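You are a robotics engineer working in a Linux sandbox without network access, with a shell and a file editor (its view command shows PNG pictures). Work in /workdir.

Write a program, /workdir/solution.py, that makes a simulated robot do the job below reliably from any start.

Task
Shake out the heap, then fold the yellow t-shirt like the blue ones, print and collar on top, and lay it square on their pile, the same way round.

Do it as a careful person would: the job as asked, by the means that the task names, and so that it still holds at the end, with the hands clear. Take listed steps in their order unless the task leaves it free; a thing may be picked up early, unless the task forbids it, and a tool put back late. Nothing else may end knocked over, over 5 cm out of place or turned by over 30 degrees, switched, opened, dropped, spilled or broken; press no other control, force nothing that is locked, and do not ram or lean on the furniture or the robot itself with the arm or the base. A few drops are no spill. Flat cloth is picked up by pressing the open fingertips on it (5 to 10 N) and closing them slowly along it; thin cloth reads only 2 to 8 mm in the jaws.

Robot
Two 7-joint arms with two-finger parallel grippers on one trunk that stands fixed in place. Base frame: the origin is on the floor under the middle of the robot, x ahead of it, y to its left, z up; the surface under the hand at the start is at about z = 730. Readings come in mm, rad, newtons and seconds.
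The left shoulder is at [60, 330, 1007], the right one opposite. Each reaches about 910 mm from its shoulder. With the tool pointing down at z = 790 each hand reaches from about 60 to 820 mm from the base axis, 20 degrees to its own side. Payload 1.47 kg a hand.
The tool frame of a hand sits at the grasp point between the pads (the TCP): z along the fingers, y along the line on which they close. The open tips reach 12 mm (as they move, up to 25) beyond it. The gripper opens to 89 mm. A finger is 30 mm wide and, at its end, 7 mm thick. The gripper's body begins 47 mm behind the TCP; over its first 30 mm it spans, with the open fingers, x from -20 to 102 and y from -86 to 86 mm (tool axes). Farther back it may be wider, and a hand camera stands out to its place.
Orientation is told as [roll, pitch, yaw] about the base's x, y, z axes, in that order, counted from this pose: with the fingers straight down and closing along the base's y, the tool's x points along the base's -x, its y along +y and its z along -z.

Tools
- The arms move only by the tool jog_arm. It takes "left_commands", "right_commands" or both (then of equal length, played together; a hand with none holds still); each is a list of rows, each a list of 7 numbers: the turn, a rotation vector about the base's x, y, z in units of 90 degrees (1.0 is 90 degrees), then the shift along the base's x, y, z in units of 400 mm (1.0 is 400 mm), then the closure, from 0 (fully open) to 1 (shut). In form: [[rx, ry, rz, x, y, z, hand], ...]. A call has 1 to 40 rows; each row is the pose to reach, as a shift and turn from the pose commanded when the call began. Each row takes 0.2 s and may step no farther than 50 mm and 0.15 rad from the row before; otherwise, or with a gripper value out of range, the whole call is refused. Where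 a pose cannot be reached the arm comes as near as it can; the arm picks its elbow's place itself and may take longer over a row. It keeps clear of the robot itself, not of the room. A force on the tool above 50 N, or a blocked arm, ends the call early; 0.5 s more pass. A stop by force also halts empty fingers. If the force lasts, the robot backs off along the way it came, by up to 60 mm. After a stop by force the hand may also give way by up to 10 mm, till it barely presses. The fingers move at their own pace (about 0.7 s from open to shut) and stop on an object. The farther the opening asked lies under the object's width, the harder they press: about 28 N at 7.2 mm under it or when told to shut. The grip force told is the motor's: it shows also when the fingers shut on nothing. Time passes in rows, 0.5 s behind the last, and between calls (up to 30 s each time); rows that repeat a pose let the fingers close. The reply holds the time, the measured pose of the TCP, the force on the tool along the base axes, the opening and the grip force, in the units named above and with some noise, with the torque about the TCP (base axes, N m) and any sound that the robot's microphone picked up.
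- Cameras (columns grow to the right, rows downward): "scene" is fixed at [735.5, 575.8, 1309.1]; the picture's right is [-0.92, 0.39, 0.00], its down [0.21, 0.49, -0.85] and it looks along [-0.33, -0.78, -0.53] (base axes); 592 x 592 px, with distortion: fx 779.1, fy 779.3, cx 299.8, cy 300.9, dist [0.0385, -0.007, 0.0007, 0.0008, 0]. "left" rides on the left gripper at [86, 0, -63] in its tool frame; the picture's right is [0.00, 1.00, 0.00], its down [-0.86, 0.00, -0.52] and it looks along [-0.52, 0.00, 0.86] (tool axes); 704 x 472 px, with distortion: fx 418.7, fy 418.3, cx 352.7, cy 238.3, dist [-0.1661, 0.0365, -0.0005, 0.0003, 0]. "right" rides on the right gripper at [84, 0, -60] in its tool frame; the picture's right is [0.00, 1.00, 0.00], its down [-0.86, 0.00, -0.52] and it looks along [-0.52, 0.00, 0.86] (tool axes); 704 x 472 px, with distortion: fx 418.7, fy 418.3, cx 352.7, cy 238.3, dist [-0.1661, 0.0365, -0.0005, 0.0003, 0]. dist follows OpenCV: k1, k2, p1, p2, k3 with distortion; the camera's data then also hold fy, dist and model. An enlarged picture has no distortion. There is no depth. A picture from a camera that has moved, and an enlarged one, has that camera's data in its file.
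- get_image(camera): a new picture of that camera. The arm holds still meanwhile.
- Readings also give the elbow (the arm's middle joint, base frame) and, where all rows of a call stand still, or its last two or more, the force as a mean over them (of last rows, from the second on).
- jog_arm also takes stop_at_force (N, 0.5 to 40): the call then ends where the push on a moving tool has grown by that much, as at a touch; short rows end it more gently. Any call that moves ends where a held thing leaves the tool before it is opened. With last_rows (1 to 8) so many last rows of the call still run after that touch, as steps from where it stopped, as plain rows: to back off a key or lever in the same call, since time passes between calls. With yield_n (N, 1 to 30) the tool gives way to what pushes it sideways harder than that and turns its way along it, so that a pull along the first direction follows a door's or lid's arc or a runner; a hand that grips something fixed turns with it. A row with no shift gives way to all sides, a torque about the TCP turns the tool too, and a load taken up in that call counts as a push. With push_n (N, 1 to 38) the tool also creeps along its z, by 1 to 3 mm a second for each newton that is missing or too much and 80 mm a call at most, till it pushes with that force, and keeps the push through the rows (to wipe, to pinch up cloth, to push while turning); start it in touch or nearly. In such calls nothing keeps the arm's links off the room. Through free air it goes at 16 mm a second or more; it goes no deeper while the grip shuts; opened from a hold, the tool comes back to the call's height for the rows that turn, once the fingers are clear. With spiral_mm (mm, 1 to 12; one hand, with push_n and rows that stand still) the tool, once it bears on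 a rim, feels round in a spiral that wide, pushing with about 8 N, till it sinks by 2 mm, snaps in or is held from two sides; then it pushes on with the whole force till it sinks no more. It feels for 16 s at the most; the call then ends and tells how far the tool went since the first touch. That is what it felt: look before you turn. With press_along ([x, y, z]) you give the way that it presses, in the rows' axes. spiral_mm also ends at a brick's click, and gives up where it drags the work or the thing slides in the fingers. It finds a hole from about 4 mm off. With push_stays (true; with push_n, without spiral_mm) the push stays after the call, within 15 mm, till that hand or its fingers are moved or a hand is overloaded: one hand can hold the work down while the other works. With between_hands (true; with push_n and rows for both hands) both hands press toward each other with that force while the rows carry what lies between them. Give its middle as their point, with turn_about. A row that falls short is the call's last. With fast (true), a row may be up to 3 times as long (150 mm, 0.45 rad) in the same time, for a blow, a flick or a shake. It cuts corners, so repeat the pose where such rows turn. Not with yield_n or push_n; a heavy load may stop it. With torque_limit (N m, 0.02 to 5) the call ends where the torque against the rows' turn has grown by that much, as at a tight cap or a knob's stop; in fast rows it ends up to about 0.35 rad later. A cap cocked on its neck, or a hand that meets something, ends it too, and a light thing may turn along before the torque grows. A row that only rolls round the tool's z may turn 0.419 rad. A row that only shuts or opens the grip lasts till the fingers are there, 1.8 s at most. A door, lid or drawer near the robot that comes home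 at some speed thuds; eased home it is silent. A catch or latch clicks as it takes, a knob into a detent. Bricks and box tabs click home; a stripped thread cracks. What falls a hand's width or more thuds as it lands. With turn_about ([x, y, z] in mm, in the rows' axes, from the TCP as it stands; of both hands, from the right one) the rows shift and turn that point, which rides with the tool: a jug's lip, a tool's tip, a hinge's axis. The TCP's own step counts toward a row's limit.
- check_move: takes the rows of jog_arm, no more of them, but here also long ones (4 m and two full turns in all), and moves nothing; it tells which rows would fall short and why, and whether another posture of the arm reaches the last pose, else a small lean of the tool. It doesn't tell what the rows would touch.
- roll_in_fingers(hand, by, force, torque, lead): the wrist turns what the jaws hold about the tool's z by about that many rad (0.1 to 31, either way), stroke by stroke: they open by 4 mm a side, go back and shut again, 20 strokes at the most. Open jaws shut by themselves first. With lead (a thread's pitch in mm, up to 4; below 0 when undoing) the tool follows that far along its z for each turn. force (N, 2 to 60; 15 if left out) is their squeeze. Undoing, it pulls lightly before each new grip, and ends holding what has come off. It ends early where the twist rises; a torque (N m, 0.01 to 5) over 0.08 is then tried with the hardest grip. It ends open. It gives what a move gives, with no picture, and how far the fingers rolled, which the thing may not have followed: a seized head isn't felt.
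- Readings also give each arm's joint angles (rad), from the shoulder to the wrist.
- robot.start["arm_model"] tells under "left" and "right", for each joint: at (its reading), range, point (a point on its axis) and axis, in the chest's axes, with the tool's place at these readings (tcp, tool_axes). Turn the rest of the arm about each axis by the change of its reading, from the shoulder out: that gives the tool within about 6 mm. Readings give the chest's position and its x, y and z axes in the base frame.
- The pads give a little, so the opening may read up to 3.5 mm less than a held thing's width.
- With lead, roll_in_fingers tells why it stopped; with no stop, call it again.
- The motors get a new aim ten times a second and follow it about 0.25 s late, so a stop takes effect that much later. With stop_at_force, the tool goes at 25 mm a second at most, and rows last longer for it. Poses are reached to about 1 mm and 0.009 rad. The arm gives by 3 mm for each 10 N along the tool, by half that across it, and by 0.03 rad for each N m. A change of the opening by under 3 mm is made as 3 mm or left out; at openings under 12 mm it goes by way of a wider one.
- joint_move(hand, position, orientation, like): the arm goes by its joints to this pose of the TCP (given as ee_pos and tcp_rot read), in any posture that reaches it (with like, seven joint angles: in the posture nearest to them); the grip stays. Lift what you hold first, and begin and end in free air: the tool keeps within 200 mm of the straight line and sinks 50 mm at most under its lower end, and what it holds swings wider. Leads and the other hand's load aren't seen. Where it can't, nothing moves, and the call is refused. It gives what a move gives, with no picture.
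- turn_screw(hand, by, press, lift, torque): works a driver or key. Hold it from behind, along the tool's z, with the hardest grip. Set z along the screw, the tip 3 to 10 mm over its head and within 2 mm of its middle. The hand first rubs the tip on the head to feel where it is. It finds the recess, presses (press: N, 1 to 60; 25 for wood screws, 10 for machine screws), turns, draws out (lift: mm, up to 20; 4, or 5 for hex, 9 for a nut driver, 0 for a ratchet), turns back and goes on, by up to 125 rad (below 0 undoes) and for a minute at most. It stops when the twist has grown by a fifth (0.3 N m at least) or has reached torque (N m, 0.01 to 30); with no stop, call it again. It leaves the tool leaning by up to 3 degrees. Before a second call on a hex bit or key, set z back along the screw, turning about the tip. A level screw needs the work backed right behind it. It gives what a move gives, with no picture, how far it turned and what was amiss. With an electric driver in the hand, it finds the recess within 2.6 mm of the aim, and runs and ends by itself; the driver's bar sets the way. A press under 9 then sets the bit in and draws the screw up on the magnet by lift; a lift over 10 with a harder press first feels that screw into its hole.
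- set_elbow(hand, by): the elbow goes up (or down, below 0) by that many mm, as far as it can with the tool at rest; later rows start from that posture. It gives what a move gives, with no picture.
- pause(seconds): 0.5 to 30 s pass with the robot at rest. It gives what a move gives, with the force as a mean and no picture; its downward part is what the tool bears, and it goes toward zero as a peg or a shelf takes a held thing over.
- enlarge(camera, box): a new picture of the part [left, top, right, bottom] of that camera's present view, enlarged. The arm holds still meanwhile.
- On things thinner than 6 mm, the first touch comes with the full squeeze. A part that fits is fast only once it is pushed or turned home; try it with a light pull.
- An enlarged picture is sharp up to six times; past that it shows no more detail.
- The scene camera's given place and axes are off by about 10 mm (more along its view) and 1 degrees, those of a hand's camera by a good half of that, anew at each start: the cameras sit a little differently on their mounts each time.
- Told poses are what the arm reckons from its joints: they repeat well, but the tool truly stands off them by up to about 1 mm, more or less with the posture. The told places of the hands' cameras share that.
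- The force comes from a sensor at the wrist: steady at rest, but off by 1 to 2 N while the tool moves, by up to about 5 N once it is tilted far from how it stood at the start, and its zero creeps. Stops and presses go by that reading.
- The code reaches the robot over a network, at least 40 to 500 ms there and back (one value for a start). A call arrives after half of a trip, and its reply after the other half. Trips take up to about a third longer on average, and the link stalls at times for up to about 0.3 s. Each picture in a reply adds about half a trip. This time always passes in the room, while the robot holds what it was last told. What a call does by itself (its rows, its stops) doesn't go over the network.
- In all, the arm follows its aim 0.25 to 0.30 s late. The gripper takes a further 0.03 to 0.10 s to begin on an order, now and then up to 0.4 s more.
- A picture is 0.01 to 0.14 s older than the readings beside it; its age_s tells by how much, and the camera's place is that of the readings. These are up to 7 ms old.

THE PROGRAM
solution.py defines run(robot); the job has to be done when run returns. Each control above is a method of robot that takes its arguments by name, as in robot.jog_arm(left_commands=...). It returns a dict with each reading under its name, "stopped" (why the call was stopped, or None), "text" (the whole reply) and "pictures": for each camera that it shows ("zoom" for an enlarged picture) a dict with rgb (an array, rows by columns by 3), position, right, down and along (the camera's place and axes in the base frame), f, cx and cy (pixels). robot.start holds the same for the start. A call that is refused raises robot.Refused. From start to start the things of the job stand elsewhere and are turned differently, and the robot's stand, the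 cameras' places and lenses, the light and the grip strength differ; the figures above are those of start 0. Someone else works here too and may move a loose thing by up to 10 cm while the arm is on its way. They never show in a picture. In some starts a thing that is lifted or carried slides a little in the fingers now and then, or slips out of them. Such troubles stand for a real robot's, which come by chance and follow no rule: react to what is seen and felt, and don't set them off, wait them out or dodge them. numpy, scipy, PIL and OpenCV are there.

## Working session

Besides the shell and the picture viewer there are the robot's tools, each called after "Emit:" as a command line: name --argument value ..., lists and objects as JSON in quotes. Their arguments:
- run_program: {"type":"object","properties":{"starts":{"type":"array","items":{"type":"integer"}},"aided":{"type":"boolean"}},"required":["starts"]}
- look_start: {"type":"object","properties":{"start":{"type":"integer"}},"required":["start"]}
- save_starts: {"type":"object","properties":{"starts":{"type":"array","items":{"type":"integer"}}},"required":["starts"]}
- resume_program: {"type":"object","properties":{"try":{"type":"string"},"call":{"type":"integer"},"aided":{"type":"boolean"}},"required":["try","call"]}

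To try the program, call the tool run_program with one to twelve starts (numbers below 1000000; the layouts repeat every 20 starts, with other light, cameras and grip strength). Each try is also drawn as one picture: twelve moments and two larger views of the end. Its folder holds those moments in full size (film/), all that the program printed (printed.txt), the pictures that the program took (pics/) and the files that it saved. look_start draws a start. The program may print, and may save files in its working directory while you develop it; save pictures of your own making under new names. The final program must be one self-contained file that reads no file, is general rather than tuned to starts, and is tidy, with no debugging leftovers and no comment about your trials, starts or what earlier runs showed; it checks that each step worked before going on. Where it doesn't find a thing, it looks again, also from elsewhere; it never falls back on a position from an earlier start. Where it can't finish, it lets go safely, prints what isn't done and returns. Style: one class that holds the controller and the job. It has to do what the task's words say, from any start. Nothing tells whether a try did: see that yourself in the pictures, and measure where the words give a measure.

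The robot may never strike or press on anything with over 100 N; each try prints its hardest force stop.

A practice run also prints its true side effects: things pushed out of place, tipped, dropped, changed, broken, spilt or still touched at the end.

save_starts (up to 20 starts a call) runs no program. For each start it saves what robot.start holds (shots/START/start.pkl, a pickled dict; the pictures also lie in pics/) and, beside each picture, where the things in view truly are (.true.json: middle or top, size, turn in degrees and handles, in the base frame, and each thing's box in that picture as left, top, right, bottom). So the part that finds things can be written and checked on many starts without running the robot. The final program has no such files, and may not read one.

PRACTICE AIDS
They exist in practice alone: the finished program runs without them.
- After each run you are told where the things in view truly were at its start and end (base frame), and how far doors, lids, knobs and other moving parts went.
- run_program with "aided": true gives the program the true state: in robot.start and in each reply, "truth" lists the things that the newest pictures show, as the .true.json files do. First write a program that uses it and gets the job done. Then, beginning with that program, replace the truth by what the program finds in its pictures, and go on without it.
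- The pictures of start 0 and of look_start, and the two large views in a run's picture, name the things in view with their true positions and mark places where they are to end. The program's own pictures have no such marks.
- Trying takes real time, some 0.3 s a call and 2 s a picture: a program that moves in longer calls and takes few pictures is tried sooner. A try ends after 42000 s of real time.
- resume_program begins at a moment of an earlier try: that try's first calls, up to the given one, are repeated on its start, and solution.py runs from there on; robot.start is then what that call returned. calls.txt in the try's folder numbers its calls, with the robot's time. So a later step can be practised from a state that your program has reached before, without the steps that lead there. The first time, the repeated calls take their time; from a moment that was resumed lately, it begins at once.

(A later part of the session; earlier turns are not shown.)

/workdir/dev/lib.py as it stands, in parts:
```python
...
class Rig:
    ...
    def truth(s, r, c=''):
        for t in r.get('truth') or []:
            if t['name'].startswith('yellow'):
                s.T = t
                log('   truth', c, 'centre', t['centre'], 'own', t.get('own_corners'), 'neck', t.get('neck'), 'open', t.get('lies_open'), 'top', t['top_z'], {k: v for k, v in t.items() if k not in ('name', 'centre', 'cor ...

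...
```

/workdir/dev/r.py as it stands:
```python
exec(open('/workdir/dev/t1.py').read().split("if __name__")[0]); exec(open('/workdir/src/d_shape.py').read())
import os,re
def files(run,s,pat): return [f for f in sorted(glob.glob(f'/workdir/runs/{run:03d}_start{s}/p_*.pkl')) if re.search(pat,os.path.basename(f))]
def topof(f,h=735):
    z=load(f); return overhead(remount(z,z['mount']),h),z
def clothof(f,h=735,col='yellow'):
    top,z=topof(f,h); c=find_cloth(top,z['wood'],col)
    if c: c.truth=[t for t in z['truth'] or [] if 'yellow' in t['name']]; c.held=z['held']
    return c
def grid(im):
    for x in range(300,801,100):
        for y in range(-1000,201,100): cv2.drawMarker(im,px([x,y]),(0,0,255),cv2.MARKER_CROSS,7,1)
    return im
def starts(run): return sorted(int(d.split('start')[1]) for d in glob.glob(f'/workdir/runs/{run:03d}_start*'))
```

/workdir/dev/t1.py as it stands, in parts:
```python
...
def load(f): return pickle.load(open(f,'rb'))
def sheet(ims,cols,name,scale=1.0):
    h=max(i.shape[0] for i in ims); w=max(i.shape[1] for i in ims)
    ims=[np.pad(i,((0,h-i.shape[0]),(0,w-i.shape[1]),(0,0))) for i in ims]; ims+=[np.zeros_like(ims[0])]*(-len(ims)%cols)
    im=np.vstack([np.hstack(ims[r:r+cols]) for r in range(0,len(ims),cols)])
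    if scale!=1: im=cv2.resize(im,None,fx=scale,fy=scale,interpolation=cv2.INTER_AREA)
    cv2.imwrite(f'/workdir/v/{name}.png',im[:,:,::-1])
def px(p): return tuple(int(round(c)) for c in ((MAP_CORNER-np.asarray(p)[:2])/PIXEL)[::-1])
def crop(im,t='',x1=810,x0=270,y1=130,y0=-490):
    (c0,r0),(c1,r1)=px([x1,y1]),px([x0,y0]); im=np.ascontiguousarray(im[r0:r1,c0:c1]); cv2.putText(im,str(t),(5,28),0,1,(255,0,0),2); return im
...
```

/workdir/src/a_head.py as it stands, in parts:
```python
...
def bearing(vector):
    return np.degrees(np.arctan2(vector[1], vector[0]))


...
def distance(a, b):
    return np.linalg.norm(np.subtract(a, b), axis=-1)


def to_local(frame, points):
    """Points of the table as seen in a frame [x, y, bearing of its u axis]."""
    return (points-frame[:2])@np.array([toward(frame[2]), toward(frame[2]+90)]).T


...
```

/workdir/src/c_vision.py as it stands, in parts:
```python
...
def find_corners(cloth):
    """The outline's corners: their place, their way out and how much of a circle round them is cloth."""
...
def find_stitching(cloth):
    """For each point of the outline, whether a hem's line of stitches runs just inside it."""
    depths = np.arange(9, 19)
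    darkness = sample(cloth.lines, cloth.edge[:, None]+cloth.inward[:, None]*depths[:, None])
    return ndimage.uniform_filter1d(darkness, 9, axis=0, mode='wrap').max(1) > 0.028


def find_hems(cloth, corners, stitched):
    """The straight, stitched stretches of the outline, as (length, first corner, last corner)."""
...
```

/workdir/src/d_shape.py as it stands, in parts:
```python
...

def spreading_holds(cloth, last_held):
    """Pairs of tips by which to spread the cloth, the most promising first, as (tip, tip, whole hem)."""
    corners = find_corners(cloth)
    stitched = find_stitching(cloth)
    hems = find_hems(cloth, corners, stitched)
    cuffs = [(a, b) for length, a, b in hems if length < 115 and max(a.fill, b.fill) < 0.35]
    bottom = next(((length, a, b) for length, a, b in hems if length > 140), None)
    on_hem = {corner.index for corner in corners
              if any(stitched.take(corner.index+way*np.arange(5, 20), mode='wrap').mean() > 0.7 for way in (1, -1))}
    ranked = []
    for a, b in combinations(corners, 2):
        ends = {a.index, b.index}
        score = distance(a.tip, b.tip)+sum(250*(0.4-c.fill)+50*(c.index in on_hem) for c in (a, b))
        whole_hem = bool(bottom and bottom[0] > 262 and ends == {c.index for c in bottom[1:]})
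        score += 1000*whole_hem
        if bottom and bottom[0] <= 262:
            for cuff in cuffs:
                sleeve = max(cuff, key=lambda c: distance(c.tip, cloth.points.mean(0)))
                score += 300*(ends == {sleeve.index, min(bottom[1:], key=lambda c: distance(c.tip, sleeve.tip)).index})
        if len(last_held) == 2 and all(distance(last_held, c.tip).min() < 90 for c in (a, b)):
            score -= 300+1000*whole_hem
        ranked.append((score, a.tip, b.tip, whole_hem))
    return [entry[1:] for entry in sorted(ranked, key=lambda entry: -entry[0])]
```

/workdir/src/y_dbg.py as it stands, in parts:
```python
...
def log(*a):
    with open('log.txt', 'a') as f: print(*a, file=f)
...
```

View /workdir/v/a.png

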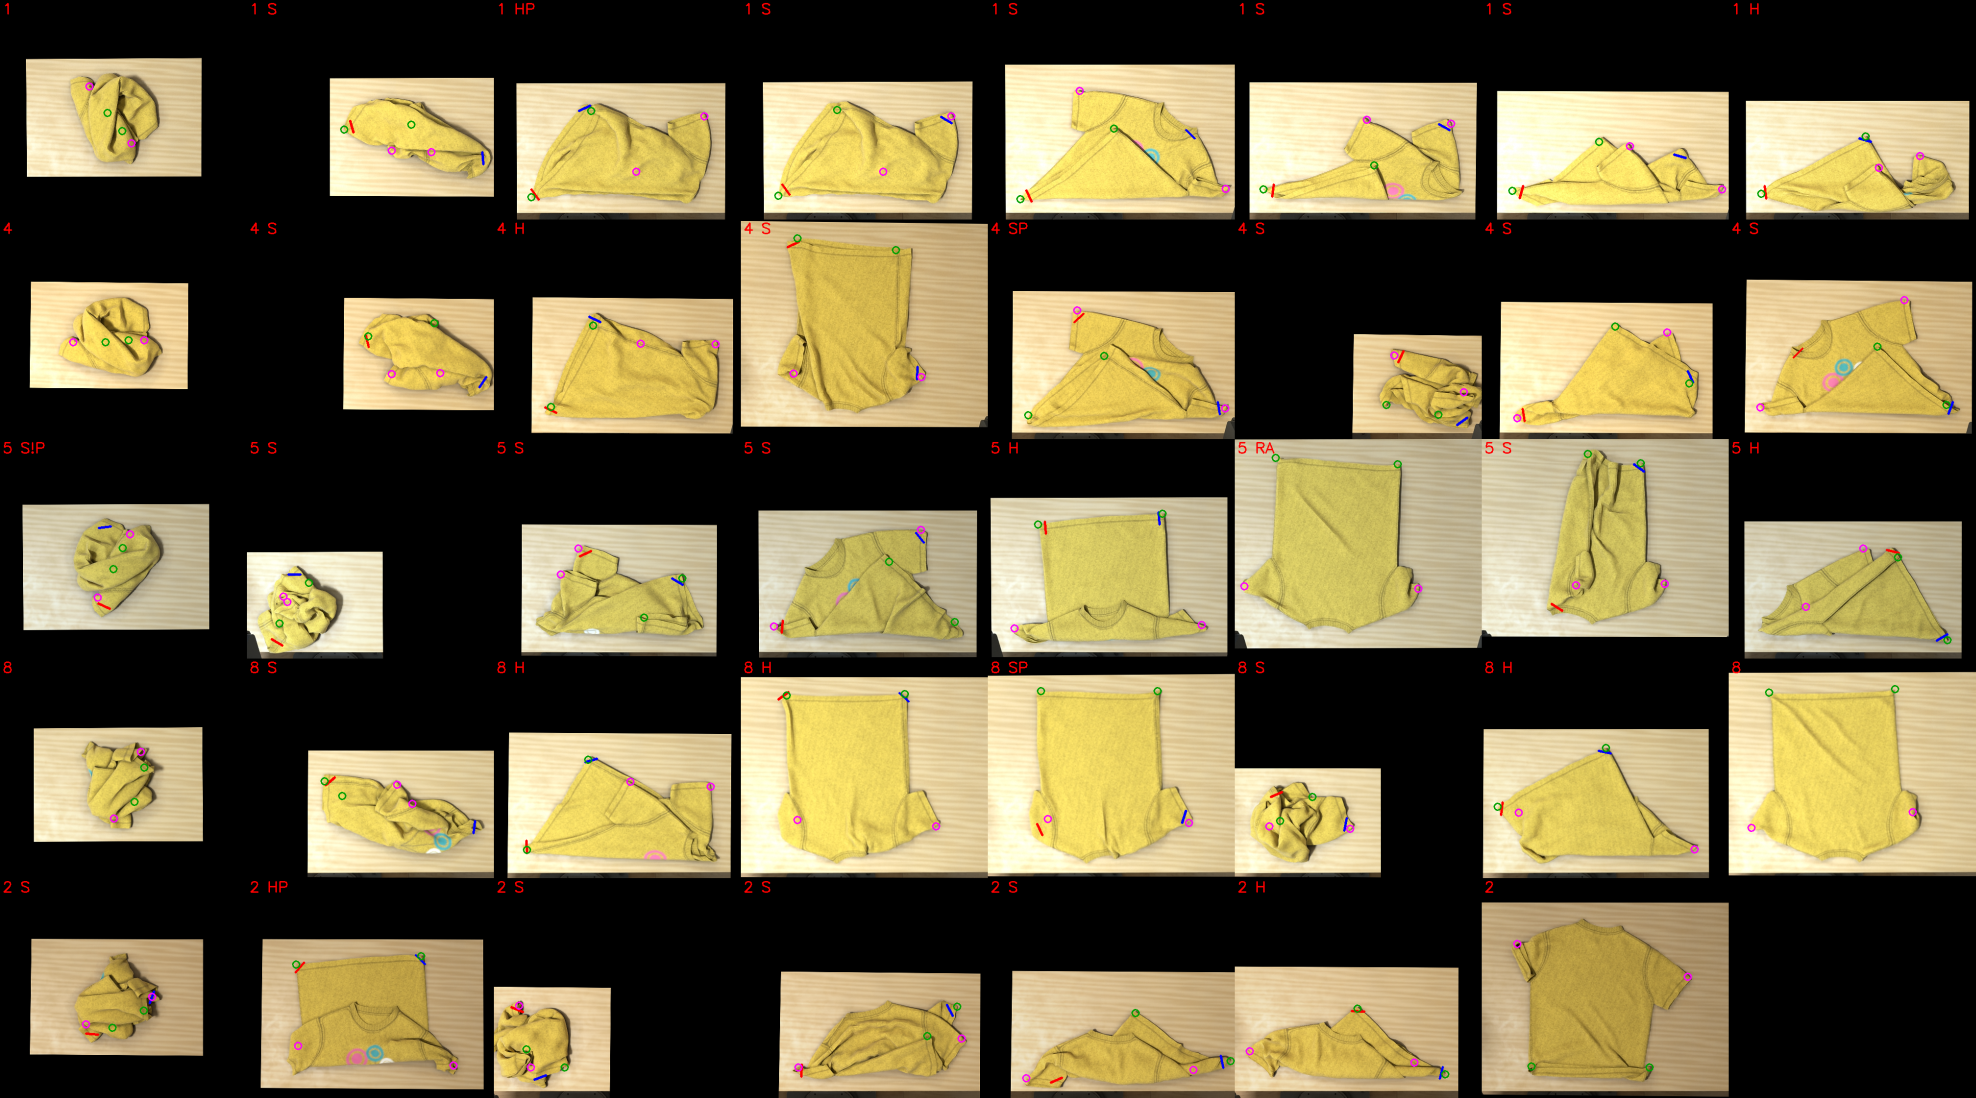

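```bash
cd /workdir; python3 - <<'E'
import re,glob
import numpy as np
for d in sorted(glob.glob('runs/007_start*')):
    L=open(d+'/log.txt').read().split('\n'); out=[]
    for i,l in enumerate(L):
        if l.startswith('SPREAD'):
            seq=[x for x in L[i+1:i+6] if ' jog spread' in x]
            if len(seq)<2: continue
            def P(x): return re.findall(r'([LR]) \[\s*(\S+)\s+(\S+)\s+([\d.]+)\s*\] w([\d.]+) F\[(.*?)\]',x)
            a,b=P(seq[0]),P(seq[1])
            ta,tb=[float(re.match(r'\[([\d.]+)',x)[1]) for x in seq[:2]]
            out.append(f"{l.split()[1][0]} {float(a[0][2])-float(a[1][2]):.0f}>{float(b[0][2])-float(b[1][2]):.0f} F{float(b[0][5].split(',')[1]):.0f} w{b[0][4]}/{b[1][4]} {tb-ta:.0f}s")
    print(d[-2:],' | '.join(out))
E
cat > dev/u1.py <<'E'
exec(open('/workdir/dev/r.py').read())
import scipy.optimize as so
def data():
    D=[]
    for run in RUNS:
      for s in starts(run):
        for f in files(run,s,'zoom_lay_flat'):
            c=clothof(f)
            if c and c.truth: c.name=f'{run}/{s}/{os.path.basename(f)[2:5]}'; del c.top; D.append(c)
    return D
RUNS=[7]
if __name__=='__main__':
    D=data(); pickle.dump(D,open('/tmp/D.pkl','wb')); print(len(D))
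E
python3 dev/u1.py
```

```text
t0 F 340>428 F-2 w4.5/4.5 3s | F 312>367 F-3 w4.5/4.5 2s | F 381>524 F-3 w2.9/2.9 4s | T 288>317 F-4 w1.6/2.9 2s
t1 F 344>435 F-3 w3.2/2.3 3s | F 447>544 F-3 w4.0/3.2 3s | F 442>496 F-3 w4.4/3.6 2s | F 468>546 F-3 w3.2/3.6 3s | F 416>492 F-3 w3.2/3.2 3s | T 289>337 F-2 w3.6/1.6 2s
12 F 203>311 F-0 w3.9/0.0 3s | F 160>270 F-3 w5.6/3.1 4s | F 309>373 F-4 w3.1/2.8 3s | F 420>494 F-4 w3.6/3.9 3s | T 288>313 F-4 w2.8/2.5 2s
15 F 359>479 F-3 w3.6/4.4 4s | F 271>349 F-3 w2.5/4.0 3s | T 247>300 F-3 w2.1/2.9 2s | T 263>295 F-3 w2.9/3.6 2s
17 F 199>205 F0 w4.0/4.4 1s | F 359>463 F-4 w5.2/3.6 3s | F 392>466 F-4 w3.1/3.1 3s | T 289>328 F-4 w2.3/2.3 2s
t2 F 184>399 F-2 w2.9/3.1 5s | T 312>355 F-1 w3.6/0.0 2s | F 187>353 F-2 w4.0/3.6 4s | F 409>550 F-5 w4.0/3.1 4s | F 426>475 F-5 w3.1/4.0 2s | T 265>325 F-4 w2.4/3.1 2s
t3 F 216>408 F-3 w3.8/4.5 5s | F 421>484 F-3 w4.5/3.5 2s | T 289>321 F-4 w4.8/2.6 2s | F 243>344 F-4 w2.9/1.9 3s | F 417>503 F0 w3.8/0.0 3s | F 257>354 F-4 w3.5/3.5 3s
t4 F 313>412 F-3 w4.3/3.3 3s | T 260>306 F-3 w2.6/2.6 2s | F 456>540 F-3 w3.6/3.6 3s | F 423>482 F0 w0.0/5.0 2s | F 227>447 F-1 w3.6/3.3 5s | F 438>512 F-3 w5.0/3.3 3s | F 414>471 F-3 w4.0/4.0 2s
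t5 F 204>420 F1 w4.4/0.0 5s | F 181>399 F-1 w2.9/2.1 6s | F 245>465 F-0 w2.9/2.1 6s | F 419>473 F-3 w4.0/3.2 2s | T 292>327 F-3 w3.2/2.5 2s | F 411>535 F-3 w2.5/2.1 4s | T 255>294 F-2 w3.2/2.9 2s | T 272>314 F-3 w2.9/2.9 2s
t6 F 324>465 F-5 w3.2/3.8 4s | F 448>522 F-4 w4.8/4.5 3s | F 425>486 F-5 w3.2/6.1 2s | T 299>324 F-5 w3.2/2.6 2s
t8 F 385>487 F-3 w3.9/4.4 3s | T 278>320 F-4 w4.8/2.3 2s | T 309>340 F-4 w2.3/2.3 2s | F 372>449 F-0 w4.4/0.0 3s | F 195>411 F-1 w3.2/3.9 6s | T 300>332 F-4 w3.2/2.1 2s
t9 F 231>309 F-3 w3.7/3.7 3s | T 276>308 F-4 w1.9/3.7 2s
79
```

```bash
cd /workdir; cat > dev/u2.py <<'E'
exec(open('/workdir/dev/r.py').read())
from scipy.optimize import minimize
D=pickle.load(open('/tmp/D.pkl','rb'))
X=[];Y=[]
for c in D:
    if c.area<36000: continue
    cs=find_corners(c); st=find_stitching(c); T=np.array(c.truth[0]['own_corners'])[:,:2]; mid=c.points.mean(0)
    far=max(distance(k.tip,mid) for k in cs)
    if len(c.held)==2:
        fr=np.r_[c.held[0],bearing(c.held[1]-c.held[0])]; dep=np.abs(to_local(fr,np.array([k.tip for k in cs]))[:,1])
    for i,k in enumerate(cs):
        sm=max(st.take(k.index+w*np.arange(5,20),mode='wrap').mean() for w in (1,-1))
        held=len(c.held)==2 and distance(c.held,k.tip).min()<60
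        low=len(c.held)==2 and dep[i]==dep.max()
        X.append([1,(0.3-k.fill)*10,sm,held,low,distance(k.tip,mid)/far]); Y.append(distance(T,k.tip).min()<40)
X=np.array(X,float);Y=np.array(Y,float); print(len(Y),Y.mean())
f=lambda w:np.sum(np.logaddexp(0,-(2*Y-1)*(X@w)))+0.1*w[1:]@w[1:]
w=minimize(f,np.zeros(6)).x; print(w, ((X@w>0)==Y).mean())
for j,n in ((3,'held'),(4,'low')): print(n,Y[X[:,j]>0].mean(),(X[:,j]>0).sum())
for a in np.arange(-1.1,2,.4): m=(X[:,1]>=a)&(X[:,1]<a+.4); print(round(.3-a/10,2),m.sum(),Y[m].mean().round(2) if m.any() else '')
for a in (0,.3,.7): m=(X[:,2]>=a); print('st',a,m.sum(),Y[m].mean())
E
python3 dev/u2.py
```

```text
346 0.5491329479768786
[-3.3  0.9  1.   0.7  1.1  3.2] 0.7572254335260116
held 0.7610619469026548 113
low 0.6923076923076923 52
0.41 41 0.27
0.37 103 0.31
0.33 116 0.72
0.29 40 0.75
0.25 28 0.82
0.21 13 0.62
0.17 4 0.75
0.13 1 0.0
st 0 346 0.5491329479768786
st 0.3 299 0.5719063545150501
st 0.7 238 0.5798319327731093
```

```bash
cd /workdir; python3 - <<'E'
s=open('/workdir/src/d_shape.py').read()
i=s.index('def spreading_holds')
s=s[:i]+'''def spreading_holds(cloth, last_held):
    """Pairs of tips by which to spread the cloth, the most promising first, as (tip, tip, whole hem).

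    Best is the hem. Next best is the tip that hung lowest the last time: it is a true corner of the shirt.
    """
    corners = find_corners(cloth)
    if len(corners) < 2:
        return []
    tips = np.array([corner.tip for corner in corners])
    merit = 0.6*distance(tips, cloth.points.mean(0))+[600*(0.4-max(corner.fill, 0.29)) for corner in corners]
    held = np.zeros(len(tips), bool)
    if len(last_held) == 2:
        held = distance(tips[:, None], last_held).min(1) < 60
        depth = np.abs(to_local(np.r_[last_held[0], bearing(last_held[1]-last_held[0])], tips)[:, 1])
        merit[(depth+0.5*merit*~held).argmax()] += 150
    hems = [{a.index, b.index} for length, a, b in find_hems(cloth, corners, find_stitching(cloth)) if length > 250]
    ranked = []
    for i, j in combinations(range(len(tips)), 2):
        whole_hem = {corners[i].index, corners[j].index} in hems[:1]
        score = merit[i]+merit[j]+min(distance(tips[i], tips[j]), 260)+1000*whole_hem-200*(held[i] and held[j])
        ranked.append((score, tips[i], tips[j], whole_hem))
    return [entry[1:] for entry in sorted(ranked, key=lambda entry: -entry[0])]
'''
open('/workdir/src/d_shape.py','w').write(s)
E
cat > dev/u3.py <<'E'
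exec(open('/workdir/dev/r.py').read())
from collections import Counter
D=pickle.load(open('/tmp/D.pkl','rb')); C=Counter(); ims=[]
for c in D:
    if c.area<36000: continue
    T=np.array(c.truth[0]['own_corners'])[:,:2]
    a,b,h=spreading_holds(c,np.array(c.held))[0]
    k=sorted(int(distance(T,p).argmin()) if distance(T,p).min()<(45 if distance(T,p).argmin()<2 else 95) else 9 for p in (a,b))
    kind={(0,1):'hem',(2,3):'sleeves',(0,3):'side',(1,2):'side',(0,2):'diag',(1,3):'diag'}.get(tuple(k),'one' if k[0]<9 else 'none')
    C[kind,h]+=1
    if kind in('diag','one','none') or (h and kind!='hem'):
        r,s,n=c.name.split('/'); im=topof(glob.glob(f'/workdir/runs/00{r}_start{s}/p_{n}*')[0])[0].copy()
        for p in (a,b): cv2.circle(im,px(p),12,(255,0,0),3)
        for q,p in enumerate(T): cv2.circle(im,px(p),6,(0,160,0) if q<2 else (255,0,255),2)
        ims.append(crop(im,f'{c.name} {kind} {h}',830,270,130,-500))
print(C); sheet(ims,6,'a',0.55)
E
python3 dev/u3.py
```

```text
Counter({('hem', True): 29, ('one', False): 13, ('side', False): 9, ('diag', False): 4, ('hem', False): 3, ('sleeves', False): 2})
```

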